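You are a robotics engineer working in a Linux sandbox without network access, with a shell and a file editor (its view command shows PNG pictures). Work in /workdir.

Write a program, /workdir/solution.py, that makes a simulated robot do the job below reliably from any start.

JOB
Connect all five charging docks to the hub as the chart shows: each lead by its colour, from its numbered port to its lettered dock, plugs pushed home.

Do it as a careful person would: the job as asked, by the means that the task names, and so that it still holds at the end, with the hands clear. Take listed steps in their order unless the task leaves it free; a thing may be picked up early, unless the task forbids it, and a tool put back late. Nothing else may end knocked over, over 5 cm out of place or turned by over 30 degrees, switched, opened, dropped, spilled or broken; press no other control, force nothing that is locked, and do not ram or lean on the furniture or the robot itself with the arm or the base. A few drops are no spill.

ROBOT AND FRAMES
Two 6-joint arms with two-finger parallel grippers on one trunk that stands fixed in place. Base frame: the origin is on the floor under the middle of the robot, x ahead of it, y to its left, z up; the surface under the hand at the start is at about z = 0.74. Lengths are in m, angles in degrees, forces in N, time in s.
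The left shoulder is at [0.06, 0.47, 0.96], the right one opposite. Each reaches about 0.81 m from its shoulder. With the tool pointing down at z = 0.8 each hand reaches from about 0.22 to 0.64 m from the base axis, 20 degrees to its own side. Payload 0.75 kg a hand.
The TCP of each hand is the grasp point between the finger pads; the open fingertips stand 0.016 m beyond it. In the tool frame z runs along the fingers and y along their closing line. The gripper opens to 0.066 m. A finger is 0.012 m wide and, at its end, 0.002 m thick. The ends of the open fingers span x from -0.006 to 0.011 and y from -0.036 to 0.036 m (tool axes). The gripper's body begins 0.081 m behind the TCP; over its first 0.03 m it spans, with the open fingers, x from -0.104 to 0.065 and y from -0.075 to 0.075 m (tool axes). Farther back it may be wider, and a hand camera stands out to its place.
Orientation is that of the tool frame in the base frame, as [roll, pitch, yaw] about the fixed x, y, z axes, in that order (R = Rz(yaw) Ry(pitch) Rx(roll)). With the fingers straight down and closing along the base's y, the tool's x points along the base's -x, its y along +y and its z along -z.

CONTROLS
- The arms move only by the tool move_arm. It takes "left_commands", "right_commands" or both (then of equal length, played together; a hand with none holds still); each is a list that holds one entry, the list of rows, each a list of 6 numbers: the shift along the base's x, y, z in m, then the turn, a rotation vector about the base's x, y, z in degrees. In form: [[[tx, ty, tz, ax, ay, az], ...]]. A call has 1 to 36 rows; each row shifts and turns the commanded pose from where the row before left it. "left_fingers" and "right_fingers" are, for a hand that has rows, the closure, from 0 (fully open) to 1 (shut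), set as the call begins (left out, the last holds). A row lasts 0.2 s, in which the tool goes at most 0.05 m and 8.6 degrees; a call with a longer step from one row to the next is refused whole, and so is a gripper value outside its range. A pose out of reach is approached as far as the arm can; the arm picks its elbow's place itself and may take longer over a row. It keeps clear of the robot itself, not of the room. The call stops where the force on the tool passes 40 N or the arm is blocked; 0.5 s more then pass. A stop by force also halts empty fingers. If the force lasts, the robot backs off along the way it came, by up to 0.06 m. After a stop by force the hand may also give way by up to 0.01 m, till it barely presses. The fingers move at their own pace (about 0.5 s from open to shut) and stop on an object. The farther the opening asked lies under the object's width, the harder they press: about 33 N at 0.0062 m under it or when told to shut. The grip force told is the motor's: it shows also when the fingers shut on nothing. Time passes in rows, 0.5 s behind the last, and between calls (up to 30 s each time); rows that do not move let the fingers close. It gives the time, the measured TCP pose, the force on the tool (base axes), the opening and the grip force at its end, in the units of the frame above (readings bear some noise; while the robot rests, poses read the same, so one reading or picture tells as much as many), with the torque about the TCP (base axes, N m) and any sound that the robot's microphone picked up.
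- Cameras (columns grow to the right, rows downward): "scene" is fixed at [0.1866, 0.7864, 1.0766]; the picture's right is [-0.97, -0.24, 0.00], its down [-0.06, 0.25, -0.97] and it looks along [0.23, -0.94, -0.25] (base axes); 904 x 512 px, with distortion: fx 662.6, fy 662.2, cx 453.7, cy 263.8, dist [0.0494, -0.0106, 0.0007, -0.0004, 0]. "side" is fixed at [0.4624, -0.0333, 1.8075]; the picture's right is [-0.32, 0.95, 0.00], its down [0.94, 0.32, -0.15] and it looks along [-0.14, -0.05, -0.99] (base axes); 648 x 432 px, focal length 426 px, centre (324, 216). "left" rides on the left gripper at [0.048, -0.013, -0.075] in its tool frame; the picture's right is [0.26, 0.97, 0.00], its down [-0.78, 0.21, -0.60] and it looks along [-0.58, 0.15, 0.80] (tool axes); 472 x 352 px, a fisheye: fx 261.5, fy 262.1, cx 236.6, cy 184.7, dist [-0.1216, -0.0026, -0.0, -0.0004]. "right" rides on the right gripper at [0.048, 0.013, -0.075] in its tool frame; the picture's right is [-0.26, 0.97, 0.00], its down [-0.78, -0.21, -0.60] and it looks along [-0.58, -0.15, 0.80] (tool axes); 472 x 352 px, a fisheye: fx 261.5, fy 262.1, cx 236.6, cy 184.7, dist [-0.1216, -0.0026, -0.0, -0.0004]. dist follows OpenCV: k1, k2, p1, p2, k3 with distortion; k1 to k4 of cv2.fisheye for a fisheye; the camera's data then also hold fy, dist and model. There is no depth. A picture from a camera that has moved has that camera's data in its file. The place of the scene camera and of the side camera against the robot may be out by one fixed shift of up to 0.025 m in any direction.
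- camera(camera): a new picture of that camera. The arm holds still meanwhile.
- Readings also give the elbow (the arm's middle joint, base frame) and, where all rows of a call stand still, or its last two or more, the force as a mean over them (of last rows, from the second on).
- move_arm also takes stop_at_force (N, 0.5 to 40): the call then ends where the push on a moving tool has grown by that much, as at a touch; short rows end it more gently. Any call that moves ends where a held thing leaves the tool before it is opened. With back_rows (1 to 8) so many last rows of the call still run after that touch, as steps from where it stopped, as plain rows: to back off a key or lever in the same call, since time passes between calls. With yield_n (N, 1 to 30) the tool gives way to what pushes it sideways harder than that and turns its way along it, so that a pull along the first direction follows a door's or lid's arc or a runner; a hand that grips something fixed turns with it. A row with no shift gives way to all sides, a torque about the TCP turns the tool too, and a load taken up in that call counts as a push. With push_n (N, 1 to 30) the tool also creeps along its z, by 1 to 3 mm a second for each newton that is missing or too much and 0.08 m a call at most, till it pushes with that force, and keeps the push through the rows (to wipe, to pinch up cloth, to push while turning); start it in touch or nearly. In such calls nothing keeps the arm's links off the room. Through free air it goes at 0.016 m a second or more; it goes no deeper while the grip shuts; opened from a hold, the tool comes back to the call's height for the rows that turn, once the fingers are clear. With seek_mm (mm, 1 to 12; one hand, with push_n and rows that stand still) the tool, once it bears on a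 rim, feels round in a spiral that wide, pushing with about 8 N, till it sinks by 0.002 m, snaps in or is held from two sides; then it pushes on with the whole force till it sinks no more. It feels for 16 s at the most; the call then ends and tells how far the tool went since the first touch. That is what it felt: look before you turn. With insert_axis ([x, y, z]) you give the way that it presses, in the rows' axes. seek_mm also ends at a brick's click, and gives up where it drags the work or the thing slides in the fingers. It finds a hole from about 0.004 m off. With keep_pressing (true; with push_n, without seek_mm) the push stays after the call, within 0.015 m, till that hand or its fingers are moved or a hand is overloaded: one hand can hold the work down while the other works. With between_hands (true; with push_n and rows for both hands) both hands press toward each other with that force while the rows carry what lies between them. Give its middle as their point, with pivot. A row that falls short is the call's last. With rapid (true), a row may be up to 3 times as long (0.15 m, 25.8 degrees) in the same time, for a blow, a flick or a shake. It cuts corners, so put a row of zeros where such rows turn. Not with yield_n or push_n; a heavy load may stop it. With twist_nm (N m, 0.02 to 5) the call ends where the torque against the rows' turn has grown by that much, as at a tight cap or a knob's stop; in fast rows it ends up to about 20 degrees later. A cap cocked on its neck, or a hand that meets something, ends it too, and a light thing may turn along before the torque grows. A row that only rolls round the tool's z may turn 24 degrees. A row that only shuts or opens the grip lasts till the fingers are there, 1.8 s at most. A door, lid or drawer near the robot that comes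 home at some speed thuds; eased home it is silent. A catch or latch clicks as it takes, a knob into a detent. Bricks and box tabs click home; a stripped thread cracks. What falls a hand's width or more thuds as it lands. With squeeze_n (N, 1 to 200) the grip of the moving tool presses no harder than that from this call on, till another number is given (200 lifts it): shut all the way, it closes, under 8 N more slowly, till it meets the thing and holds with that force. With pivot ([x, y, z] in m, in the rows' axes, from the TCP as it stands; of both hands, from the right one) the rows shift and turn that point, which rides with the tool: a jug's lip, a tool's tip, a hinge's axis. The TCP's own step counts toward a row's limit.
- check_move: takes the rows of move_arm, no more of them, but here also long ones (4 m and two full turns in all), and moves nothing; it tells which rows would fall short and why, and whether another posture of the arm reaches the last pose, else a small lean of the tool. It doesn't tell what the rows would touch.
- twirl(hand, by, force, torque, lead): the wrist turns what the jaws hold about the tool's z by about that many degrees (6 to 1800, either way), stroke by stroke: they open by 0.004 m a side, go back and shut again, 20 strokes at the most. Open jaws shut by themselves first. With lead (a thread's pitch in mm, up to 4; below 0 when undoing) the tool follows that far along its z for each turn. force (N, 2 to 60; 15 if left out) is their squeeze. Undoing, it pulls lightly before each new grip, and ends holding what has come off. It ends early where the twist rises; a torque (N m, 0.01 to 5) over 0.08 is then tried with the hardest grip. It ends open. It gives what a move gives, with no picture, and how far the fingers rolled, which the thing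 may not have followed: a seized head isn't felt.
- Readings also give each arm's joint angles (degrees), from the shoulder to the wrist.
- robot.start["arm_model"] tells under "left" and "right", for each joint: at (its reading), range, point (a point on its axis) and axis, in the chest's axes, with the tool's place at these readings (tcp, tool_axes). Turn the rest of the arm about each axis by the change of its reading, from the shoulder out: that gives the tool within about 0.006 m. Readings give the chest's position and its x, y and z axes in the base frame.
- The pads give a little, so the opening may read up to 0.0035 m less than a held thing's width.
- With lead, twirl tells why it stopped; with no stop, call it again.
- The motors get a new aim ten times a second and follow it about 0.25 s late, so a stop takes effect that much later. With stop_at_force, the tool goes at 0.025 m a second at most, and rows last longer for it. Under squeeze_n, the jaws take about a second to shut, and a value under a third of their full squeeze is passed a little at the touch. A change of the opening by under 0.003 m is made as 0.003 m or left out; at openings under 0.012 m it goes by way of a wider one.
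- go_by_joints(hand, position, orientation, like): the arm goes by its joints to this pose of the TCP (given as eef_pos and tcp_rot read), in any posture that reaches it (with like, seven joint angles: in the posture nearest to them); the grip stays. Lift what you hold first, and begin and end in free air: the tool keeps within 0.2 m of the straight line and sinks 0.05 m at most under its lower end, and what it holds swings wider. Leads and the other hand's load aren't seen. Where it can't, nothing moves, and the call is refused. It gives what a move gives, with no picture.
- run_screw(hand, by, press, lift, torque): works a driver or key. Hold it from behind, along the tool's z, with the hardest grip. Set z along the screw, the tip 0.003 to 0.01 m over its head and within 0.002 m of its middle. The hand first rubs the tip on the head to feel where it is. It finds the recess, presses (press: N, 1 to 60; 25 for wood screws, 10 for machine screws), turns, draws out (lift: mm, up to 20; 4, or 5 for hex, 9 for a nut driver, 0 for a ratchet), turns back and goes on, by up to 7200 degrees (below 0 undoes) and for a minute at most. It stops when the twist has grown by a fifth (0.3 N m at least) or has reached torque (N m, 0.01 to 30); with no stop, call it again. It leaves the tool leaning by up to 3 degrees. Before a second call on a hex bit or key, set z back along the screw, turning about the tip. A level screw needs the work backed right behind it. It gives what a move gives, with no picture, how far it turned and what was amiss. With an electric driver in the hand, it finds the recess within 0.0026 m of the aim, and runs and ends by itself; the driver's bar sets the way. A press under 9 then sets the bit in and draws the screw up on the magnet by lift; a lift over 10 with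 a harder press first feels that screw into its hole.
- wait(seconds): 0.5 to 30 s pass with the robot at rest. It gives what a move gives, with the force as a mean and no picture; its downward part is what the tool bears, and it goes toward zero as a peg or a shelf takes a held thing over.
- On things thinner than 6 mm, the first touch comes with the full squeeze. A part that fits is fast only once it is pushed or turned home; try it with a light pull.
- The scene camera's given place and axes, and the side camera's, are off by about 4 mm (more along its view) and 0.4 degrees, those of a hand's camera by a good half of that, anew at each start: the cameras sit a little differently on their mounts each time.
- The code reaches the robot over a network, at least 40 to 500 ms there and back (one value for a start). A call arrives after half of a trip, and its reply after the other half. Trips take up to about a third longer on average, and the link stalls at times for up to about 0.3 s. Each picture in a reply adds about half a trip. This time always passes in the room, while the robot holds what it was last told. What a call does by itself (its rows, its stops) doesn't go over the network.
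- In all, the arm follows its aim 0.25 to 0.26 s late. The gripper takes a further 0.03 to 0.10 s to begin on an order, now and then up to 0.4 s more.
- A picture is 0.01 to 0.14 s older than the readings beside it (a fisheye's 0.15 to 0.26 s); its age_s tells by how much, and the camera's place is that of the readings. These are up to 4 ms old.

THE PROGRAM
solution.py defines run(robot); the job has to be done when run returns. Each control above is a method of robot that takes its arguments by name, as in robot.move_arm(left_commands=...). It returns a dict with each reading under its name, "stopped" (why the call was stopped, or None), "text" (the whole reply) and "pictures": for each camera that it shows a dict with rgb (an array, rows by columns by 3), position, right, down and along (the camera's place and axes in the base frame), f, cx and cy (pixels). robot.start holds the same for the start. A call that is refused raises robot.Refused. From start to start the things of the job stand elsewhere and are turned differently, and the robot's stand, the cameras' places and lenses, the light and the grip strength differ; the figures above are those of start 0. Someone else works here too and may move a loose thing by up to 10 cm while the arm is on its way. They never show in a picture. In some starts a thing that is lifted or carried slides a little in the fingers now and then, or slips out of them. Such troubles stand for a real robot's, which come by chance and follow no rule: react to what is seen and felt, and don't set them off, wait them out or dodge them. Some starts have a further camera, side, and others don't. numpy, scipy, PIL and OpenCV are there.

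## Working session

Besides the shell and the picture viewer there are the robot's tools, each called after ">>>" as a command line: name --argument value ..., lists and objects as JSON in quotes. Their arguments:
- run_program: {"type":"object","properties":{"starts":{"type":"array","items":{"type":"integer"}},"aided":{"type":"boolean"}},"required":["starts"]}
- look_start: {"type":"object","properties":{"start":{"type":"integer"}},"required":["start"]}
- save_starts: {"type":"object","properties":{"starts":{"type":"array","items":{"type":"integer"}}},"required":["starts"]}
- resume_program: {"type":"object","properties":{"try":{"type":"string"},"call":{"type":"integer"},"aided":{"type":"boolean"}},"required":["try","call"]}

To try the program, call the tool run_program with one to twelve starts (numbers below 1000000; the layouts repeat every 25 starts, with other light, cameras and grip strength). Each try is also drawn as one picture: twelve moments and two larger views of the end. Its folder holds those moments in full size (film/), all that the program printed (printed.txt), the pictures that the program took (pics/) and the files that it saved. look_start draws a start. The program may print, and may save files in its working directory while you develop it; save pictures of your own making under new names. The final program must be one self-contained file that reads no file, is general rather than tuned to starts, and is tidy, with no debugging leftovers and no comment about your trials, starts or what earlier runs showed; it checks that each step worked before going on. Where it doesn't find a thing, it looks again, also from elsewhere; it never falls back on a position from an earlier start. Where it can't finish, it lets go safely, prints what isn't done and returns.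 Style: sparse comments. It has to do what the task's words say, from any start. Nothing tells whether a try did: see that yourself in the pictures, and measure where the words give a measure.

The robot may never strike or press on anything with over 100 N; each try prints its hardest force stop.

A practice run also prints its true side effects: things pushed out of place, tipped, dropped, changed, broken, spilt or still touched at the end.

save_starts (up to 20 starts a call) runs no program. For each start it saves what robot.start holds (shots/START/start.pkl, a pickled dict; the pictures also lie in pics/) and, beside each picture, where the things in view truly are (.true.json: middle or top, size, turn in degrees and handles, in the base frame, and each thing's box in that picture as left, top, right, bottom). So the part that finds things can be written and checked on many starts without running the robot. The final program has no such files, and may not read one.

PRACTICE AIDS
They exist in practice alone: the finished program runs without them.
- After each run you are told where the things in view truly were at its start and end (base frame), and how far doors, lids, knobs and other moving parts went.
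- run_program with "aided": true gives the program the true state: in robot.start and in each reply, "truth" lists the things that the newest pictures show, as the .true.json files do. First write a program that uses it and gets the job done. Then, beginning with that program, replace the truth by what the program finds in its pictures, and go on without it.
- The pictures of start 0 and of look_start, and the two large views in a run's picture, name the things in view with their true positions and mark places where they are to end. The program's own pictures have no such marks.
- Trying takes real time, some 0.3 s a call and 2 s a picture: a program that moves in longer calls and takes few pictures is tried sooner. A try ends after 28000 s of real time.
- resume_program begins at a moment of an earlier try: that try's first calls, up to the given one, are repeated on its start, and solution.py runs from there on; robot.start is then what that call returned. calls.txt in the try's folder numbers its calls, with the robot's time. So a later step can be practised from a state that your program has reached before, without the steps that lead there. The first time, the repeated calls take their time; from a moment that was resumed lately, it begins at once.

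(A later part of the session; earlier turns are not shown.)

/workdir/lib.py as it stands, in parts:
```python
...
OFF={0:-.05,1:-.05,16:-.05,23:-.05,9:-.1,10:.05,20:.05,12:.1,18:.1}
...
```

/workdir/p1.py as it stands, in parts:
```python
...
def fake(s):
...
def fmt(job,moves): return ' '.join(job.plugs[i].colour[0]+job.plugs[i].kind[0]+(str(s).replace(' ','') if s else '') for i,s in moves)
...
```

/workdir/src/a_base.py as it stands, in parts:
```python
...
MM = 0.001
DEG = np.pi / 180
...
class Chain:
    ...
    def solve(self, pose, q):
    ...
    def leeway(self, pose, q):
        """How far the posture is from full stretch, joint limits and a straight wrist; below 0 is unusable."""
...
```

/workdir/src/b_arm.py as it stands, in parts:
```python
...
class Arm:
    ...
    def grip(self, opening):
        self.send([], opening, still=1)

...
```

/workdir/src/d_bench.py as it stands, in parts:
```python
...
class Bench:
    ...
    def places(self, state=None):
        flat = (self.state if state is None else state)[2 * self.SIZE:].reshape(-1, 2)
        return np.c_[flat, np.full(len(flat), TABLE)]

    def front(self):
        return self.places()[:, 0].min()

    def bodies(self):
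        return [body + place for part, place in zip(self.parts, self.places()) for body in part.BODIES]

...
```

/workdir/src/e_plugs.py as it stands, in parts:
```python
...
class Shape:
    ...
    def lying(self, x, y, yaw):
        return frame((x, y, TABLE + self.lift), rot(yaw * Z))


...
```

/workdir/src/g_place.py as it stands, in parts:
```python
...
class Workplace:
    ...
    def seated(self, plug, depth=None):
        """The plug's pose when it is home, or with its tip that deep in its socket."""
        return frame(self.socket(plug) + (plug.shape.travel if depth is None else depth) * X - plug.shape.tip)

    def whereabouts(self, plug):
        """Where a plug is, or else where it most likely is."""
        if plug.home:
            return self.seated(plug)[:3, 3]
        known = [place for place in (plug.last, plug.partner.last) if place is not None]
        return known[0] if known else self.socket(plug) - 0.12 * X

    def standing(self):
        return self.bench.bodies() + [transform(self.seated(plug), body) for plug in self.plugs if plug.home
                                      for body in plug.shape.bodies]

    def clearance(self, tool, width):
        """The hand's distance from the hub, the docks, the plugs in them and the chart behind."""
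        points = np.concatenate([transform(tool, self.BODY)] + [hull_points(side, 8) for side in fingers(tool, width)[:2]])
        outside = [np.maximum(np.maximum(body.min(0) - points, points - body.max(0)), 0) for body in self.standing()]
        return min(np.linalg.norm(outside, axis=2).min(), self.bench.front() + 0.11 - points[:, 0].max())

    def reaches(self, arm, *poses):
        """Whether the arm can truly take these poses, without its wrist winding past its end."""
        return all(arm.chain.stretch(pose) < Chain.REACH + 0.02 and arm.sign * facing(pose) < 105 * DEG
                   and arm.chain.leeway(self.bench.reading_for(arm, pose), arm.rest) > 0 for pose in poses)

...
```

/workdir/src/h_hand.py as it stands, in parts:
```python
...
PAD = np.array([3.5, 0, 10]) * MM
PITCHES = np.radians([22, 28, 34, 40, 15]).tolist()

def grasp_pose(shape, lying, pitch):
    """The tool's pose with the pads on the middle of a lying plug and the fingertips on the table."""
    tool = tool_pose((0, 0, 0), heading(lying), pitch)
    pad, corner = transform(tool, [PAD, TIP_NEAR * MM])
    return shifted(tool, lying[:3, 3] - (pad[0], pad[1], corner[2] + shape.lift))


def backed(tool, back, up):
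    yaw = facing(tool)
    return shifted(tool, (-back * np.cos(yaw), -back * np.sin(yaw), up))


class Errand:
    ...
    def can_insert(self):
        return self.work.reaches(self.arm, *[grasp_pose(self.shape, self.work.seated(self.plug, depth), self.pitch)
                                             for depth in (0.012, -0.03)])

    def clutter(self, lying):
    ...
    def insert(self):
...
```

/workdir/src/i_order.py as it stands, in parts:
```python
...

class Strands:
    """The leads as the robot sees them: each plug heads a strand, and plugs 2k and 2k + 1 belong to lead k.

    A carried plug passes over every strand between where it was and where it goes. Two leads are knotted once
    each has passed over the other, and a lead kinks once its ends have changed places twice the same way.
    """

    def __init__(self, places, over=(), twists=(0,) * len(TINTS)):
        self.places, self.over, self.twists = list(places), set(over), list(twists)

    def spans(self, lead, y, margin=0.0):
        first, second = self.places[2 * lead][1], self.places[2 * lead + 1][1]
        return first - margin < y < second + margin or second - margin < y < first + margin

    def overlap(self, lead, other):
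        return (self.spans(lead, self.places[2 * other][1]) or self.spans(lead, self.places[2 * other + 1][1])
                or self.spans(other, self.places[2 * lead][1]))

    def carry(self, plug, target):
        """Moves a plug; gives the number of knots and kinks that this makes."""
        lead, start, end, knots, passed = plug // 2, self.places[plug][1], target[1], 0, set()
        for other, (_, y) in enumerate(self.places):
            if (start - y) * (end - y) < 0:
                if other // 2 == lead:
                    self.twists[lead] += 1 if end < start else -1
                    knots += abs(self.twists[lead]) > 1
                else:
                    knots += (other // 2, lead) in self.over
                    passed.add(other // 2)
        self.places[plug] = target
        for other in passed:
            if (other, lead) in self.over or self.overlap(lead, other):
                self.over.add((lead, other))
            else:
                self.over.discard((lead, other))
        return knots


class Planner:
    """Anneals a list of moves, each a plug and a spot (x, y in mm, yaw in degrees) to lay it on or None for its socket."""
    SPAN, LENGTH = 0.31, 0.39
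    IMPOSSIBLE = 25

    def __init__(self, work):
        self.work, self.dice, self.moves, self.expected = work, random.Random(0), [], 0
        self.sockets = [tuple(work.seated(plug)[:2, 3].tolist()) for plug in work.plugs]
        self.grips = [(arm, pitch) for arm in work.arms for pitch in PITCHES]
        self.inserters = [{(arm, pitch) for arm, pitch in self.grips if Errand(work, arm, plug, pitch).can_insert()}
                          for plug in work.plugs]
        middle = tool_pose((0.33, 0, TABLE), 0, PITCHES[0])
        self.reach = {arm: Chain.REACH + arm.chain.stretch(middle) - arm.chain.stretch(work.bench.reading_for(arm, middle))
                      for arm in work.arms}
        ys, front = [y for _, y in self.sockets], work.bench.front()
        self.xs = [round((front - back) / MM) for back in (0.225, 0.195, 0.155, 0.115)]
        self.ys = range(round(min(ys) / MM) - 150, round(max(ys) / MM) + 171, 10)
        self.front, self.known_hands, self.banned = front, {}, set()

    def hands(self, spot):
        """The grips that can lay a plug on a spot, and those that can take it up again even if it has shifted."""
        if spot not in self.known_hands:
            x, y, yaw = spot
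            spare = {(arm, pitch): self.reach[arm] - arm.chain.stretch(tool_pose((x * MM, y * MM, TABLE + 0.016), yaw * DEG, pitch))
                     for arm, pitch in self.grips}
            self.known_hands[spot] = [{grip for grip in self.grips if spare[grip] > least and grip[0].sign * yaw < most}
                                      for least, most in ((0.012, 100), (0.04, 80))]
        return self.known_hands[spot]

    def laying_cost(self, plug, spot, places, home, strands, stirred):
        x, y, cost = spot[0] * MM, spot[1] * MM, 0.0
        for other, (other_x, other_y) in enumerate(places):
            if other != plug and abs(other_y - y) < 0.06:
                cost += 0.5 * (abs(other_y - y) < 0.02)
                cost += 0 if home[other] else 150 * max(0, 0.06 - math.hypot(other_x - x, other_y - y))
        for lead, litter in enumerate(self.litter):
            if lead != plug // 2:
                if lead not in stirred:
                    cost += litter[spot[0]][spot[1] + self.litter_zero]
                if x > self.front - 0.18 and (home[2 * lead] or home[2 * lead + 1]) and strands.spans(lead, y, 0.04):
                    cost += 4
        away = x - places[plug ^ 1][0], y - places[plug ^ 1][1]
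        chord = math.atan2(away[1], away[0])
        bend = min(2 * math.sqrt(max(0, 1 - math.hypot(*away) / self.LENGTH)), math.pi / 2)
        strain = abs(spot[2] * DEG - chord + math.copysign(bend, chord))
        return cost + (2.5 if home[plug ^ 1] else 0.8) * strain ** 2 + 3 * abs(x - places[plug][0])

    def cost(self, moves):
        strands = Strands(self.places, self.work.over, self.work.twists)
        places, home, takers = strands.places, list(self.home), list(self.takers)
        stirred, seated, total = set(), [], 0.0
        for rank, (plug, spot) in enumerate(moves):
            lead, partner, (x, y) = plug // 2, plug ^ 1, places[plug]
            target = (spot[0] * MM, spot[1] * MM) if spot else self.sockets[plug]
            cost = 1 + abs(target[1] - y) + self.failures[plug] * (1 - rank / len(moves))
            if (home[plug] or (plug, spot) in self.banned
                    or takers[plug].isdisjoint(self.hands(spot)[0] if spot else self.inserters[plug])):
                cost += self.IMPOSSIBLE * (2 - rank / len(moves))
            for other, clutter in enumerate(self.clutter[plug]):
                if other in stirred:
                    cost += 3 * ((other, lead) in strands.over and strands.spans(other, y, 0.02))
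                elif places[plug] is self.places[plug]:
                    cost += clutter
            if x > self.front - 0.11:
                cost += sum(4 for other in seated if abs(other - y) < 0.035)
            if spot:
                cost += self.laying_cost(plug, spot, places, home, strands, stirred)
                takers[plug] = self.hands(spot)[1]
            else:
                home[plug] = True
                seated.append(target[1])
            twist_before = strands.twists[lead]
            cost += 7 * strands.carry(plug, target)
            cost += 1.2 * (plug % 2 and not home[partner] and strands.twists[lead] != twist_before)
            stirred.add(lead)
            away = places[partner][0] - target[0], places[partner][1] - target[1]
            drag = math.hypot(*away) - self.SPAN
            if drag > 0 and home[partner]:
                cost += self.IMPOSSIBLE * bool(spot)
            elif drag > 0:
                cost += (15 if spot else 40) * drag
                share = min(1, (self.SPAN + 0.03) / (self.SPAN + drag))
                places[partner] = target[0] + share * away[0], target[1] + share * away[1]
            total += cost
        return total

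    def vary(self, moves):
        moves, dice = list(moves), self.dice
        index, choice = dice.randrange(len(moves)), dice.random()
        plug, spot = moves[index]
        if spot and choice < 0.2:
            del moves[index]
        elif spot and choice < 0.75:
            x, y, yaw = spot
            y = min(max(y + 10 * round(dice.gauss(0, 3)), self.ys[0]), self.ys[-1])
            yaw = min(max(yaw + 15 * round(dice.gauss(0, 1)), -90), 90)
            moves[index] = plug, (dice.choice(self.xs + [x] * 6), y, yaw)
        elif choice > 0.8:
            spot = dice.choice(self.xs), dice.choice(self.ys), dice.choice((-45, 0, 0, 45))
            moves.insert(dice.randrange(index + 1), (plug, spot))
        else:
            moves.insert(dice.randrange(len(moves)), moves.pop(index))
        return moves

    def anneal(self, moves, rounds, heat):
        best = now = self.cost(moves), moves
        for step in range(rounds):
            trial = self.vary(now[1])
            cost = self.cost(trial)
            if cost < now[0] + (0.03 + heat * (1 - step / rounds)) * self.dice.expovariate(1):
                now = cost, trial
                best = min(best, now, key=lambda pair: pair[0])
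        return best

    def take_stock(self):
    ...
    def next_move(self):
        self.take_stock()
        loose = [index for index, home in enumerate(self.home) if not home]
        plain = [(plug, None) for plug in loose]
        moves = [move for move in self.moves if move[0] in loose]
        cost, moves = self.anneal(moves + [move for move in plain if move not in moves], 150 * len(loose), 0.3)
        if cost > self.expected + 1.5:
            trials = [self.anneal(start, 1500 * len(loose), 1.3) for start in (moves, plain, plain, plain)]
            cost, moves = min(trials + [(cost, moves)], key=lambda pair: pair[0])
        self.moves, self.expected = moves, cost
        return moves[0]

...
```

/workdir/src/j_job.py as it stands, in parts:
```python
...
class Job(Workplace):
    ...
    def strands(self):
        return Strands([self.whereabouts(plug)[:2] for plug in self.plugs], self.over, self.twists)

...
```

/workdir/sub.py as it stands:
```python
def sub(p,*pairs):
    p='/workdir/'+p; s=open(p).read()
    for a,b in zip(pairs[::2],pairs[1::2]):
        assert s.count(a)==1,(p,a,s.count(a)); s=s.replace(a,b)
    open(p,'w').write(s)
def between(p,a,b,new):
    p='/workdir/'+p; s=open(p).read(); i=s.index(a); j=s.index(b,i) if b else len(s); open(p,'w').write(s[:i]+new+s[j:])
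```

```bash
cd /workdir; cat > p2.py <<'E'
exec(open('/workdir/p1.py').read().split("if __name__")[0])
job=fake(0); arm=job.arms[1]
print(np.degrees(arm.chain.limits).tolist())
for x,y,yaw in ((0.37,-0.34,9),(0.38,-0.43,9),(0.33,-0.25,0),(0.45,-0.45,0),(0.51,-0.455,0),(0.3,-0.1,0)):
  print(x,y,yaw)
  for pitch in (0,8,15,22,28,34,40):
    T=grasp_pose(SHAPES['flat'],SHAPES['flat'].lying(x,y,yaw*DEG),pitch*DEG); H=backed(T,0.025,0.06)
    print('  ',pitch,np.degrees(arm.chain.solve(T,arm.rest)),round(arm.chain.leeway(T,arm.rest),1),np.degrees(arm.chain.solve(H,arm.rest))[3:],round(arm.chain.leeway(H,arm.rest),1))
E
python3 p2.py
```

```text
[[-175.0, 175.0], [-104.0, 70.0], [2.0, 178.0], [-175.0, 175.0], [-105.00000000000001, 126.0], [-175.0, 175.0]]
0.37 -0.34 9
   0 [ 22.6  24.5 123.    0.   32.6  13.5] 1.4 [ 0.  41.1 14.6] 1.9
   8 [ 23.9  21.7 129.3  -5.6  21.4  19.9] 0.6 [-4.3 31.  19.6] 1.3
   15 [ 25.2  20.1 134.6 -20.7  11.7  35.9] -0.0 [-12.   22.1  28.2] 0.7
   22 [ 26.7  19.6 139.5 -90.2   6.5 106.6] -0.4 [-31.6  13.7  48.9] 0.1
   28 [  28.    20.1  143.3 -138.3   13.3  156. ] -1.0 [-74.8  10.1  93.4] -0.1
   34 [  29.6   21.7  146.6 -150.3   23.3  169.6] -1.0 [-118.8   14.5  139.1] 0.2
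   40 [  31.4   24.5  149.4 -154.4   34.4  175.9] -0.5 [-136.9   23.7  159.3] 0.6
0.38 -0.43 9
   0 [  7.1  23.  126.   -0.   31.   -1.9] 1.3 [-0.  39.9 -2.1] 1.9
   8 [  7.   20.2 132.5   0.9  19.4  -2.9] 0.5 [ 0.6 29.6 -2.8] 1.2
   15 [  6.8  18.6 137.8   3.9   8.6  -6. ] -0.2 [ 1.9 19.9 -4.2] 0.5
   22 [   6.6   18.2  142.9  162.9    3.1 -165.3] -1.0 [ 6.2  9.6 -8.7] -0.2
   28 [   6.3   18.9  146.8  174.7   13.7 -177.2] -1.0 [ 96.3   1.4 -98.9] -1.0
   34 [   6.1   20.8  150.3  176.1   25.1 -179. ] -1.0 [ 170.2   10.9 -173.1] -1.0
   40 [   5.8   24.   153.2  176.6   37.2 -179.8] -1.0 [ 173.9   22.6 -177.2] -1.0
0.33 -0.25 0
   0 [ 38.8  25.7 120.3   0.   34.   38.7] 1.5 [ 0.  42.5 41.4] 2.0
   8 [ 42.   23.5 125.4 -12.3  25.7  52.8] 0.9 [-9.8 35.2 52.7] 1.5
   15 [ 45.1  22.4 129.5 -31.8  20.3  74.2] 0.6 [-22.7  30.1  67.4] 1.2
   22 [ 48.5  22.2 133.  -59.8  18.9 104.7] 0.5 [-40.2  27.3  87.1] 1.0
   28 [ 51.6  22.9 135.7 -82.1  21.7 129.5] 0.6 [-57.1  27.5 106.2] 1.0
   34 [ 54.7  24.4 137.8 -96.8  27.3 147.1] 1.0 [-72.3  30.3 124. ] 1.2
   40 [  57.9   26.7  139.4 -105.2   34.3  158.9] 0.7 [-83.9  35.1 138.7] 1.5
0.45 -0.45 0
   0 [  2.9  30.7 110.   -0.   39.4   2.9] 1.8 [-0.  45.9  3.1] 2.3
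   8 [  3.1  27.4 117.1  -0.9  27.5   3.9] 1.0 [-0.8 35.   4. ] 1.5
   15 [  3.4  25.4 122.9  -3.   16.8   6.1] 0.3 [-2.2 25.   5.5] 0.9
   22 [  3.6  24.3 128.3 -13.9   5.7  17.1] -0.4 [-5.9 14.5  9.3] 0.2
   28 [   3.9   24.1  132.6 -158.5    4.9  161.9] -1.0 [-22.    5.3  25.6] -0.4
   34 [   4.1   24.9  136.4 -171.2   15.3  174.9] -1.0 [-154.     5.8  157.8] -1.0
   40 [   4.4   26.6  139.6 -173.6   26.3  177.6] -1.0 [-168.7   16.3  172.9] -1.0
0.51 -0.455 0
   0 [ 1.9 38.4 94.1 -0.  47.5  1.8] 1.7 [-0.  52.4  2. ] 2.4
   8 [  2.   34.6 102.1  -0.5  35.3   2.3] 1.6 [-0.5 41.   2.4] 1.9
   15 [  2.2  32.1 108.6  -1.3  24.3   3.3] 0.8 [-1.2 30.6  3.2] 1.2
   22 [  2.3  30.4 114.6  -3.8  13.1   5.8] 0.1 [-2.7 19.9  4.8] 0.5
   28 [  2.4  29.7 119.2 -19.9   3.3  22. ] -0.6 [-6.8 10.4  8.9] -0.1
   34 [   2.6   29.8  123.3 -168.6    7.2  170.8] -1.0 [-77.1   1.6  79.3] -1.0
   40 [   2.7   30.7  126.9 -174.3   17.6  176.6] -1.0 [-169.3   10.1  171.6] -1.0
0.3 -0.1 0
   0 [56.6 36.9 97.2  0.  45.9 56.5] 1.8 [ 0.  52.5 59.3] 2.4
   8 [ 59.9  35.  101.4 -10.7  40.1  67.8] 1.9 [-9.6 47.4 69.1] 2.4
   15 [ 62.9  34.1 104.5 -22.6  36.6  80.5] 1.6 [-19.7  44.3  79.6] 2.2
   22 [ 66.   33.9 107.2 -36.3  35.2  95.2] 1.5 [-31.   42.8  91.5] 2.1
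   28 [ 68.6  34.3 109.  -48.1  35.9 108.2] 1.6 [-40.9  43.  102.1] 2.1
   34 [ 71.2  35.2 110.4 -58.9  38.2 120.1] 1.7 [-50.3  44.5 112.4] 2.2
   40 [ 73.7  36.7 111.4 -67.8  41.8 130.4] 1.8 [-58.7  47.1 121.9] 2.3
```

```bash
cd /workdir; python3 - <<'E'
from sub import *
sub('src/h_hand.py','np.radians([22, 28, 34, 40, 15])','np.radians([22, 28, 34, 15, 40, 8, 0, 46])',
'''        return self.work.reaches(self.arm, *[grasp_pose(self.shape, self.work.seated(self.plug, depth), self.pitch)
                                             for depth in (0.012, -0.03)])
''','''        deep, home, back = (grasp_pose(self.shape, self.work.seated(self.plug, depth), self.pitch) for depth in (0.012, None, -0.03))
        return self.work.reaches(self.arm, deep, back) and self.work.clearance(home, self.shape.width, plugs=False) > 3 * MM
''')
sub('src/g_place.py','''    def clearance(self, tool, width):''','''    def clearance(self, tool, width, plugs=True):''',
'''        outside = [np.maximum(np.maximum(body.min(0) - points, points - body.max(0)), 0) for body in self.standing()]
''','''        bodies = self.standing() if plugs else self.bench.bodies()
        outside = [np.maximum(np.maximum(body.min(0) - points, points - body.max(0)), 0) for body in bodies]
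''')
sub('src/i_order.py',
'''                if x > self.front - 0.18 and (home[2 * lead] or home[2 * lead + 1]) and strands.spans(lead, y, 0.04):
                    cost += 4
''','''                if strands.spans(lead, y, 0.03):
                    ends = home[2 * lead] + home[2 * lead + 1]
                    cost += 4 * (ends and x > self.front - 0.18) + 1.5 * (ends < 2)
''',
'''        return cost + (2.5 if home[plug ^ 1] else 0.8) * strain ** 2 + 3 * abs(x - places[plug][0])
''','''        return cost + (2.5 if home[plug ^ 1] else 1) * strain ** 2 + 3 * abs(x - places[plug][0]) + (spot[2] / 130) ** 2
''',
'''            if x > self.front - 0.11:''','''            if x > self.front - 0.16:''',
'''            twist_before = strands.twists[lead]
            cost += 7 * strands.carry(plug, target)
            cost += 1.2 * (plug % 2 and not home[partner] and strands.twists[lead] != twist_before)
''','''            for other in strands.between(y, target[1]):
                cost += 0 if home[other] else 0.4 if other != partner else 1.2 * (plug % 2)
            cost += 7 * strands.carry(plug, target)
''',
'''                places[partner] = target[0] + share * away[0], target[1] + share * away[1]
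''','''                dragged = target[0] + share * away[0], target[1] + share * away[1]
                cost += 2 * len(strands.between(places[partner][1], dragged[1]))
                places[partner] = dragged
''',
'''        else:
            moves.insert(dice.randrange(len(moves)), moves.pop(index))
''','''        else:
            block = moves[index:index + dice.choice((1, 1, 1, 2, 3))]
            del moves[index:index + len(block)]
            index = dice.randrange(len(moves) + 1)
            moves[index:index] = block
''',
'''        lead, start, end, knots, passed = plug // 2, self.places[plug][1], target[1], 0, set()
        for other, (_, y) in enumerate(self.places):
            if (start - y) * (end - y) < 0:
                if other // 2 == lead:
                    self.twists[lead] += 1 if end < start else -1
                    knots += abs(self.twists[lead]) > 1
                else:
                    knots += (other // 2, lead) in self.over
                    passed.add(other // 2)
''','''        lead, start, end, knots, passed = plug // 2, self.places[plug][1], target[1], 0, set()
        for other in self.between(start, end):
            if other // 2 == lead:
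                self.twists[lead] += 1 if end < start else -1
                knots += abs(self.twists[lead]) > 1
            else:
                knots += (other // 2, lead) in self.over
                passed.add(other // 2)
''',
'''    def carry(self''','''    def between(self, start, end):
        return [plug for plug, (_, y) in enumerate(self.places) if (start - y) * (end - y) < 0]

    def carry(self''',
'1500 * len(loose), 1.3)','2500 * len(loose), 1.3)')
E
(python3 p1.py 0 1 2 3 4 5 > /tmp/a.txt 2>&1 & python3 p1.py 7 9 12 17 18 20 > /tmp/b.txt 2>&1; wait); cat /tmp/a.txt /tmp/b.txt
```

```text
0 o -0.05 gf29 gr20 rf12 rr4 yf-4 yr-13 wf-18 wr-27 bf-34 br-43 []
    25.8 n=16 19s gr(330,315,75) yr(370,-85,-45) wf rf(330,95,45) rr yf yr rf br(330,-55,0) bf br gf(330,-5,-30) gr(330,55,0) gf wr gr
1 o -0.05 gf22 gr14 rf13 rr4 yf-0 yr-8 wf-21 wr-30 bf-41 br-49 []
    24.6 n=16 18s bf(330,-405,45) wf yr rr(410,55,-30) yf gr(330,-65,-45) gf(330,-5,0) wr gf gr rf(330,-85,-45) rf rr br(330,-85,-15) bf br
2 o 0 gf29 gr20 rf12 rr3 yf-1 yr-10 wf-21 wr-30 bf-34 br-42 []
    22.0 n=15 18s wf(410,-225,30) rr(330,75,-60) yr yf bf(300,-445,-75) rf gr(330,-15,-45) gf rr wr wf gr br(330,-125,-30) bf br
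3 o 0 gf38 gr29 rf10 yf10 rr2 yr1 wf-18 wr-26 bf-34 br-41 ['yr']
    26.8 n=17 17s yr(410,45,-45) bf(370,-455,-45) wf rr yr(370,-35,-30) yf gf(370,315,60) wr br(330,-285,15) rf yr gr(330,-5,-30) gf gr bf br(330,-125,-75) br
4 o 0 gf21 rf14 gr12 rr6 yf-2 yr-11 wf-16 wr-24 bf-32 br-41 ['rg']
    22.2 n=14 17s rf(410,295,30) rr wf(330,-175,45) yf yr gr(330,-75,-45) gf wf br(330,25,45) bf wr rf gr br
5 o 0 gf34 gr26 rf14 rr5 yf0 yr-9 wf-14 bf-22 wr-23 br-30 ['wb']
    22.2 n=15 18s gr(300,255,-75) wf(410,-395,-15) rr yf gf(370,285,-60) yr rf wr bf br(330,-145,-60) br gr(300,-15,-45) wf gf gr
7 o 0 gf26 gr17 rf14 yf9 rr5 yr0 wf-7 wr-16 bf-34 br-42 ['yr']
    22.1 n=16 18s bf(410,-485,0) wr yf(370,-35,-45) wf rr(370,105,-60) yf yr rf gr(330,-25,-45) gf br(330,-285,15) gr rr bf br(300,145,75) br
9 o -0.1 gf15 gr7 rf-6 yf-11 rr-15 yr-20 wf-24 wr-33 bf-41 br-48 ['yr']
    25.7 n=16 18s gf(410,105,60) wf(330,-375,-60) rf yr yf(410,-215,60) rr(370,35,60) yf gr(330,-165,-30) wf bf gf rr br(330,85,60) wr gr br
12 o 0.1 gf44 gr36 rf23 yf20 rr12 yr12 wf-4 wr-12 bf-25 br-34 ['ry']
    24.1 n=16 19s wf bf(300,-365,-60) wr br(330,-85,-15) yr(330,-25,-45) yf yr rr(330,315,30) bf(300,-5,15) rf bf br gf gr(330,95,90) gr rr
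17 o 0 gf34 gr25 rf16 yf11 rr7 yr3 wf-12 wr-21 bf-34 br-43 ['yr']
    25.0 n=15 16s bf(370,-505,0) yr(370,-35,-30) yf wf yr rf gr(330,-5,-45) wr br(330,-285,15) gf gr bf rr br(330,-135,-75) br
18 o 0.1 gf30 gr22 rf13 yf9 rr4 yr0 wf-10 bf-10 wr-19 br-19 ['ry', 'bw']
    29.6 n=15 17s wf(410,-35,-15) rf bf(330,-85,-15) rr(330,195,60) yr wf yf gr(330,-5,-45) gf bf rr br(300,195,75) wr br gr
20 o 0.05 gf38 gr29 rf20 rr11 yf1 yr-8 wf-18 bf-24 wr-26 br-31 ['bw']
    21.8 n=14 18s rr(330,125,-30) yf yr wf rf gr(330,45,0) gf gr bf(330,5,45) br(330,-95,-15) bf wr rr br
```

```bash
cd /workdir; python3 - <<'E'
from sub import *
between('src/i_order.py','class Strands','class Planner','''class Strands:
    """The leads as the robot sees them: each plug heads a strand, and plugs 2k and 2k + 1 belong to lead k.

    A carried plug passes over every strand on its way, but in front of plugs that wait behind the line back; those
    come to lie on top later. Two leads are knotted once each is over the other, and a lead kinks once its ends have
    changed places twice the same way.
    """

    def __init__(self, places, back, over, twists):
        self.places, self.back, self.over, self.twists = list(places), back, set(over), list(twists)

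    def spans(self, lead, y, margin=0.0):
        first, second = self.places[2 * lead][1], self.places[2 * lead + 1][1]
        return first - margin < y < second + margin or second - margin < y < first + margin

    def overlap(self, lead, other):
        return (self.spans(lead, self.places[2 * other][1]) or self.spans(lead, self.places[2 * other + 1][1])
                or self.spans(other, self.places[2 * lead][1]))

    def between(self, start, end):
        return [plug for plug, (_, y) in enumerate(self.places) if (start - y) * (end - y) < 0]

    def carry(self, plug, target):
        """Moves a plug; gives the number of knots and kinks that this makes."""
        lead, (x, y), knots = plug // 2, self.places[plug], 0
        passed = self.between(y, target[1])
        self.places[plug] = target
        for other in passed:
            if other // 2 == lead:
                self.twists[lead] += 1 if target[1] < y else -1
                knots += abs(self.twists[lead]) > 1
                continue
            pair = (other // 2, lead) if self.places[other][0] < self.back < min(x, target[0]) else (lead, other // 2)
            knotted = pair[::-1] in self.over
            knots += knotted
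            if knotted or self.overlap(*pair):
                self.over.add(pair)
            else:
                self.over.discard(pair)
        return knots


''')
sub('src/i_order.py',
'Strands(self.places, self.work.over, self.work.twists)','Strands(self.places, self.back, self.work.over, self.work.twists)',
'(0.225, 0.195, 0.155, 0.115)','(0.215, 0.15, 0.11)',
'        self.front, self.known_hands, self.banned = front, {}, set()','        self.back, self.known_hands, self.banned = front - self.ARCHES, {}, set()',
'    SPAN, LENGTH = 0.31, 0.39\n','    SPAN, LENGTH, ARCHES = 0.31, 0.39, 0.19\n',
'x > self.front - 0.18','x > self.back',
'if x > self.front - 0.16:','if x > self.back + 0.03:',
"cost += 0 if home[other] else 0.4 if other != partner else 1.2 * (plug % 2)","cost += 0 if home[other] else 1.2 * (plug % 2) if other == partner else 0.5 * (places[other][0] > self.back)",
'-90), 90)','-60), 60)',
'if spare[grip] > least and','if spare[grip] > least and grip[1] < 36 * DEG and',
'    def cost(self, moves):','    def cost(self, moves, limit=math.inf):',
'''            total += cost
''','''            total += cost
            if total + len(moves) - rank - 1 > limit:
                return math.inf
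''',
'''            cost = self.cost(trial)
            if cost < now[0] + (0.03 + heat * (1 - step / rounds)) * self.dice.expovariate(1):
''','''            cost = self.cost(trial, now[0] + (0.03 + heat * (1 - step / rounds)) * self.dice.expovariate(1))
            if cost < math.inf:
''')
sub('src/j_job.py','return Strands([self.whereabouts(plug)[:2] for plug in self.plugs], self.over, self.twists)','''places = [self.whereabouts(plug)[:2] for plug in self.plugs]
        return Strands(places, self.bench.front() - Planner.ARCHES, self.over, self.twists)''')
E
cat > p3.py <<'E'
exec(open('/workdir/p1.py').read().split("if __name__")[0])
s=int(sys.argv[1]); job=fake(s); st=job.strands()
for a in range(5):
    for b in range(a):
        if st.overlap(a,b): job.over.add((a,b) if s%2 else (b,a))
P=Planner(job); P.take_stock(); plain=[(i,None) for i in range(10)]
print(s,'o',OFF.get(s,0),' '.join(f'{p.colour[0]}{p.kind[0]}{p.last[1]*100:.0f}' for p in sorted(job.plugs,key=lambda p:-p.last[1])),[list(TINTS)[a][0]+list(TINTS)[b][0] for a,b in job.over])
best=[]
for rounds,heat,n in ((10000,0.7,8),(10000,1.3,8),(40000,0.7,4),(40000,1.3,4),(40000,2.5,4)):
    t=time.time(); R=[P.anneal(plain,rounds,heat) for _ in range(n)]; best+=R
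    print(rounds,heat,sorted(round(r[0],1) for r in R),f'{(time.time()-t)/n:.1f}s')
for c,m in sorted(best,key=lambda r:r[0])[:3]: print(f'  {c:.1f}',fmt(job,m))
E
(python3 p3.py 2 > /tmp/a.txt 2>&1 & python3 p3.py 3 > /tmp/b.txt 2>&1; wait); cat /tmp/a.txt /tmp/b.txt
```

```text
2 o 0 gf29 gr20 rf12 rr3 yf-1 yr-10 wf-21 wr-30 bf-34 br-42 []
10000 0.7 [np.float64(22.0), np.float64(27.0), np.float64(27.1), np.float64(27.3), np.float64(27.3), np.float64(27.7), np.float64(28.4), np.float64(35.9)] 1.3s
10000 1.3 [np.float64(21.6), np.float64(22.0), np.float64(23.6), np.float64(24.7), np.float64(24.9), np.float64(26.1), np.float64(29.5), np.float64(32.3)] 1.1s
40000 0.7 [np.float64(25.1), np.float64(25.5), np.float64(26.6), np.float64(28.1)] 4.3s
40000 1.3 [np.float64(20.8), np.float64(21.7), np.float64(21.8), np.float64(27.2)] 4.1s
40000 2.5 [np.float64(20.8), np.float64(21.7), np.float64(22.9), np.float64(23.3)] 4.6s
  20.8 rr(310,55,-60) wf(415,-225,30) yf yr bf(415,-505,-30) wr rf gr(310,-5,-30) wf br(310,-265,45) gf gr bf rr br(310,125,60) br
  20.8 rr(310,55,-60) yf wf(415,-215,15) yr bf(310,-335,45) wf wr rf gr(310,-5,-60) gf gr rr br(310,-25,15) bf br
  21.6 wf(415,-215,30) gr(310,225,-45) bf(310,-335,60) yr rr wr yf wf rf gr(310,-5,-45) gf gr br(310,-25,15) bf br
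3 o 0 gf38 gr29 rf10 yf10 rr2 yr1 wf-18 wr-26 bf-34 br-41 ['yr']
10000 0.7 [np.float64(27.2), np.float64(27.7), np.float64(28.7), np.float64(30.1), np.float64(32.1), np.float64(34.9), np.float64(38.5), np.float64(39.0)] 1.2s
10000 1.3 [np.float64(29.5), np.float64(31.4), np.float64(31.8), np.float64(35.7), np.float64(36.1), np.float64(37.5), np.float64(37.9), np.float64(39.3)] 1.1s
40000 0.7 [np.float64(26.6), np.float64(29.0), np.float64(30.0), np.float64(30.6)] 4.1s
40000 1.3 [np.float64(26.7), np.float64(27.0), np.float64(28.2), np.float64(28.3)] 4.4s
40000 2.5 [np.float64(28.9), np.float64(29.8), np.float64(29.8), np.float64(31.1)] 4.9s
  26.6 yr(310,-145,-60) wf yf(415,-15,-30) yr rf rr yf bf gr(310,205,-60) br(310,95,60) wr br gf(310,-105,-60) gr(310,-15,15) gf gr
  26.7 yr(310,-135,-60) wf yf(415,-15,-30) bf(310,-295,45) rf wr rr yr yf gf(310,25,-15) gf gr(310,-5,60) gr br(310,-25,15) bf br
  27.0 yr(310,-115,-60) yf(415,-15,-45) rf rr yf wf yr bf br(310,135,60) br wr gf(375,325,45) gr(310,-5,-60) gf(310,95,30) gf gr
```

```bash
cd /workdir; ls; wc -l src/*; cat build.py; cat src/a_base.py src/b_arm.py
```

```text
a1.py
a2.py
a3.py
b1.py
b2.py
build.py
cam.py
dev.py
e1.py
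e2.py
e3.py
e4.py
ev.py
exp_base.py
f1.py
f2.py
ins.py
kin.py
lib.py
m1.py
m2.py
m3.py
p1.py
p2.py
p3.py
pics
poses004.pkl
poses004b.pkl
probe_base.py
runs
s1.py
s2.py
s3.py
shots
solution.py
src
start0
sub.py
sv.py
t1.py
t2.py
t3.py
t4.py
t5.py
t6.py
t7.py
t8.py
trk0.py
v
views011.pkl
  138 src/a_base.py
  139 src/b_arm.py
  174 src/c_view.py
  242 src/d_bench.py
  202 src/e_plugs.py
   87 src/f_read.py
  221 src/g_place.py
  225 src/h_hand.py
  194 src/i_order.py
  167 src/j_job.py
 1789 total
import glob,sys
s=''.join(open(f).read() for f in sorted(glob.glob('/workdir/src/[a-z]_*.py')))
if 'final' in sys.argv: s=''.join(l for l in s.splitlines(True) if not l.rstrip().endswith('# dev'))
else: s+=open('/workdir/dev.py').read()
open('/workdir/solution.py','w').write(s); compile(s,'solution.py','exec'); print(len(s.splitlines()),'lines')
"""Connects the five charging docks to the hub as the chart shows, guided by the two hand cameras."""
import math
import random

import cv2
import numpy as np
from scipy.ndimage import gaussian_filter1d
from scipy.optimize import linear_sum_assignment
from scipy.spatial.transform import Rotation

MM = 0.001
DEG = np.pi / 180
TABLE = 0.74
X, Y, Z = np.eye(3)


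class Trouble(Exception):
    """A step did not work out."""


class Moved(Trouble):
    """A plug no longer lies as it did when the step was planned."""


# ---------------------------------------------------------------- geometry

def rot(vector):
    return cv2.Rodrigues(np.array(vector, float))[0]


def rotvec(matrix):
    return Rotation.from_matrix(matrix).as_rotvec()


def frame(place=(0, 0, 0), turn=np.eye(3)):
    pose = np.eye(4)
    pose[:3, :3], pose[:3, 3] = turn, place
    return pose


def from_axes(place, axes):
    u, _, vt = np.linalg.svd(np.transpose(axes))
    return frame(place, u @ vt)


def inverse(pose):
    return frame(-pose[:3, 3] @ pose[:3, :3], pose[:3, :3].T)


def transform(pose, points):
    return np.asarray(points) @ pose[:3, :3].T + pose[:3, 3]


def shifted(pose, by):
    return frame(pose[:3, 3] + by, pose[:3, :3])


def twist(start, end):
    return np.r_[end[:3, 3] - start[:3, 3], rotvec(end[:3, :3] @ start[:3, :3].T)]


def twisted(pose, by):
    return frame(pose[:3, 3] + by[:3], rot(by[3:]) @ pose[:3, :3])


def heading(pose):
    return np.arctan2(pose[1, 0], pose[0, 0])


def tool_pose(place, yaw=0.0, pitch=0.0):
    """Fingers down, leaning ahead by pitch, with the camera behind them."""
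    return frame(place, rot(yaw * Z) @ rot(-pitch * Y) @ np.diag([-1.0, 1.0, -1.0]))


def facing(tool):
    return np.arctan2(-tool[0, 1], tool[1, 1])


def unit(vectors):
    return vectors / (np.linalg.norm(vectors, axis=-1, keepdims=True) + 1e-12)


def ramp(value, low, high):
    return np.clip((value - low) / (high - low), 0, 1)


class Chain:
    """Kinematics of one arm."""
    JOINTS = [0, 1, 3, 4, 5, 6]
    REACH = 0.588

    def __init__(self, start, side):
        model = start["arm_model"][side]
        chest = from_axes(start["chest position"], start["chest axes"])
        self.zero = np.radians(model["at"])[self.JOINTS]
        self.limits = np.radians(model["range"])[self.JOINTS]
        self.points = transform(chest, np.array(model["point"])[self.JOINTS])
        self.axes = unit(np.array(model["axis"])[self.JOINTS]) @ chest[:3, :3].T
        self.tool = chest @ from_axes(model["tcp"], model["tool_axes"])
        self.wrist = transform(inverse(self.tool), self.points[4])

    def forward(self, q):
        """The tool's pose and its Jacobian."""
        turn, shift, axes, points = np.eye(3), np.zeros(3), [], []
        for axis, point, angle in zip(self.axes, self.points, q - self.zero):
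            axes.append(turn @ axis)
            points.append(turn @ point + shift)
            turn = turn @ rot(axis * angle)
            shift = points[-1] - turn @ point
        pose = frame(shift, turn) @ self.tool
        return pose, np.vstack([np.cross(axes, pose[:3, 3] - points).T, np.transpose(axes)])

    def solve(self, pose, q):
        q = np.array(q)
        for _ in range(40):
            now, jacobian = self.forward(q)
            error = twist(now, pose)
            if np.abs(error).max() < 1e-6:
                break
            step = np.linalg.solve(jacobian.T @ jacobian + 1e-6 * np.eye(6), jacobian.T @ error)
            q += step * min(1, 0.5 / np.abs(step).max())
        if q[4] < 0:
            q[3:] = q[3] + np.pi, -q[4], q[5] + np.pi
        return (q + np.pi) % (2 * np.pi) - np.pi

    def stretch(self, pose):
        return np.linalg.norm(transform(pose, self.wrist) - self.points[1])

    def leeway(self, pose, q):
        """How far the posture is from full stretch, joint limits and a straight wrist; below 0 is unusable."""
        stretch = (self.REACH - self.stretch(pose)) / 0.03
        if stretch < 0:
            return stretch
        q = self.solve(pose, q)
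        if np.abs(twist(self.forward(q)[0], pose)).max() > 1e-4:
            return -1.0
        limit = np.minimum(q - self.limits[:, 0], self.limits[:, 1] - q).min()
        return min(stretch, (limit - 6 * DEG) / (15 * DEG), (q[4] - 12 * DEG) / (15 * DEG))


# ---------------------------------------------------------------- arm

class Arm:
    """Drives one soft arm to poses as its motors read them, making up for friction and sag."""
    PLAY = np.radians([0.28, 0.68, 0.42, 0.14, 0.07, 0.26])
    STIFFNESS = np.array([1.25, 3.5, 3.5, 1.2, 4.0, 1.0]) / DEG
    SCATTER = np.radians([0.1, 0.17, 0.22, 0.3, 0.25, 0.35])
    MOST_LOAD = 6.3 * DEG
    OPEN = 0.066

    def __init__(self, robot, side):
        self.robot, self.side = robot, side
        self.sign = 1 if side == "left" else -1
        self.chain, self.snapped = Chain(robot.start, side), False
        self.sense(robot.start)
        self.aim, self.way, self.slack = self.q.copy(), np.zeros(6), np.zeros(6)
        self.nominal = self.mount = inverse(self.pose) @ picture_pose(robot.start["pictures"][side])
        self.droop = np.r_[0, 0, 8 * MM, np.radians([0, -0.5, 0, -0.95, -0.3, 0])]
        self.droop_cov = np.diag(np.r_[np.full(3, 3 * MM), np.radians([1, 1, 0.5, 0.3, 0.3, 0.2])] ** 2)
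        self.rest = self.chain.solve(tool_pose((0.35, 0.25 * self.sign, 0.95), 0, 15 * DEG), self.q)

    def sense(self, reply):
        def reading(name):
            return reply[f"{self.side}_{name}"]
        turn = Rotation.from_euler("xyz", reading("tcp_rot"), degrees=True).as_matrix()
        self.pose = frame(reading("eef_pos"), turn)
        self.q = self.chain.solve(self.pose, np.radians(reading("joint angles"))[Chain.JOINTS])
        self.width, self.force = reading("width"), np.array(reading("wrist_force"))
        self.stopped = reply.get("stopped")
        self.snapped |= any("heard" in line and "snap" in line for line in reply.get("text", "").splitlines())

    def droop_terms(self, q):
        """Joint offsets from the aim, per unit of a fixed pose offset and of gravity's sag."""
        pose, jacobian = self.chain.forward(q)
        terms = np.zeros((6, 9))
        terms[:, :6] = np.linalg.solve(jacobian.T @ jacobian + 1e-5 * np.eye(6), jacobian.T)
        terms[:, 3:6] = terms[:, 3:6] @ pose[:3, :3]
        terms[[1, 2, 4], [6, 7, 8]] = jacobian[2, [1, 2, 4]] / [0.4, 0.4, 0.1]
        return terms

    def aim_for(self, q, way):
        """The aim that leaves the joints at q when they come along way."""
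        return q - self.droop_terms(q) @ self.droop + np.clip(way / (0.1 * DEG), -1, 1) * self.PLAY

    def send(self, aims, opening=None, still=0, **options):
        rows, last = [], self.chain.forward(self.aim)[0]
        for aim in aims:
            pose = self.chain.forward(aim)[0]
            step = twist(last, pose)
            count = int(max(np.linalg.norm(step[:3]) / 0.048, np.linalg.norm(step[3:]) / (8.3 * DEG))) + 1
            rows += [np.r_[step[:3], step[3:] / DEG] / count] * count
            last = pose
        rows = np.array(rows + [np.zeros(6)] * still)
        if opening is not None:
            options[f"{self.side}_fingers"] = float(1 - opening / self.OPEN)
        for part in np.array_split(rows, -(-len(rows) // 36)):
            try:
                reply = self.robot.move_arm(**{f"{self.side}_commands": [part.tolist()]}, **options)
            except self.robot.Refused as refusal:
                raise Trouble(f"a move was refused: {refusal}")
            self.sense(reply)
            if self.stopped or "commanded pose is now" in reply["text"]:
                self.stopped = self.stopped or "out of reach"
                self.aim = self.q.copy()
                self.droop[:6] = 0
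                self.droop_cov[:6, :6] += np.diag(np.r_[np.full(3, 2 * MM), np.full(3, 0.5 * DEG)] ** 2)
                return
        if aims:
            self.aim = aims[-1]

    def learn(self, way):
        moved = np.abs(way) > 0.1 * DEG
        terms = self.droop_terms(self.q)[moved]
        error = (self.q - self.aim + np.sign(way) * self.PLAY)[moved] - terms @ self.droop
        self.droop_cov += np.diag(np.r_[np.full(3, 0.25 * MM), np.full(3, 0.05 * DEG), np.zeros(3)] ** 2)
        spread = terms @ self.droop_cov @ terms.T + np.diag(self.SCATTER[moved] ** 2)
        if error @ np.linalg.solve(spread, error) < 60:
            gain = self.droop_cov @ terms.T @ np.linalg.inv(spread)
            self.droop = self.droop + gain @ error
            self.droop_cov = self.droop_cov - gain @ terms @ self.droop_cov

    def move(self, *poses, step=0.035, opening=None, still=0, free=True):
        """Goes through the poses in straight lines, slowing toward the last."""
        path, last = [self.q], self.pose
        for pose in poses:
            if self.chain.stretch(pose) > Chain.REACH + 0.008:
                raise Trouble("a pose is out of reach")
            change = twist(last, pose)
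            rows = max(np.linalg.norm(change[:3]) / step, np.linalg.norm(change[3:]) / (6.5 * DEG))
            easing = pose is poses[-1] and rows > 1.5
            count = int(rows * (1.5 if easing else 1)) + 1
            for t in np.arange(1, count + 1) / count:
                path.append(self.chain.solve(twisted(last, change * (t * t * (3 - 2 * t) if easing else t)), path[-1]))
            last = pose
        aims, way = [], np.zeros(6)
        for before, q in zip(path, path[1:]):
            way = q - before + np.clip(way, -0.1 * DEG, 0.1 * DEG) * (np.abs(q - before) < 0.1 * DEG)
            aims.append(self.aim_for(q, way))
        self.send(aims, opening, still)
        if self.stopped:
            raise Trouble(f"the {self.side} arm was stopped: {self.stopped}")
        if free:
            self.learn(way if len(aims) > 1 else self.q - path[0])
        self.way, ran = np.sign(way), (np.abs(self.q - path[0]) > 0.15 * DEG) & free
        self.slack = np.where(ran, self.aim - self.q - self.way * self.PLAY, -self.droop_terms(self.q) @ self.droop)

    def creep(self, pose, rows=2, free=True):
        """A short step on from the last move, for which the joints are expected to trail as they just did."""
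        q, before = self.chain.solve(pose, self.q), self.q
        self.way = np.where(np.abs(q - before) > 0.03 * DEG, np.sign(q - before), self.way)
        aim = q + self.slack + self.way * self.PLAY
        self.send([self.aim + (aim - self.aim) * (row + 1) / rows for row in range(rows)])
        ran = ((self.q - before) * self.way > 0.05 * DEG) & free
        self.slack += 0.5 * ran * (self.aim - self.q - self.way * self.PLAY - self.slack)

    def press(self, pose, push):
        """Holds the pose and presses with the force push."""
        q = self.chain.solve(pose, self.q)
        load = self.chain.forward(q)[1][:3].T @ push / self.STIFFNESS
        aim = q + self.slack + self.way * self.PLAY + load * min(1, self.MOST_LOAD / np.abs(load).max())
        self.send([(self.aim + aim) / 2, aim], still=1)

    def grip(self, opening):
        self.send([], opening, still=1)

    def picture(self):
        return self.robot.camera(camera=self.side)["pictures"][self.side]

    def view(self):
        """A new picture with the joint angles it belongs to; the fingers are masked."""
        picture = self.picture()
        view = View(picture, self.mount)
        self.pose = picture_pose(picture) @ inverse(self.nominal)
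        self.q = self.chain.solve(self.pose, self.q)
        view.arm, view.q = self, self.q
        view.free[view.cover(fingers(np.eye(4), self.width), 3)] = 0
        return view
```

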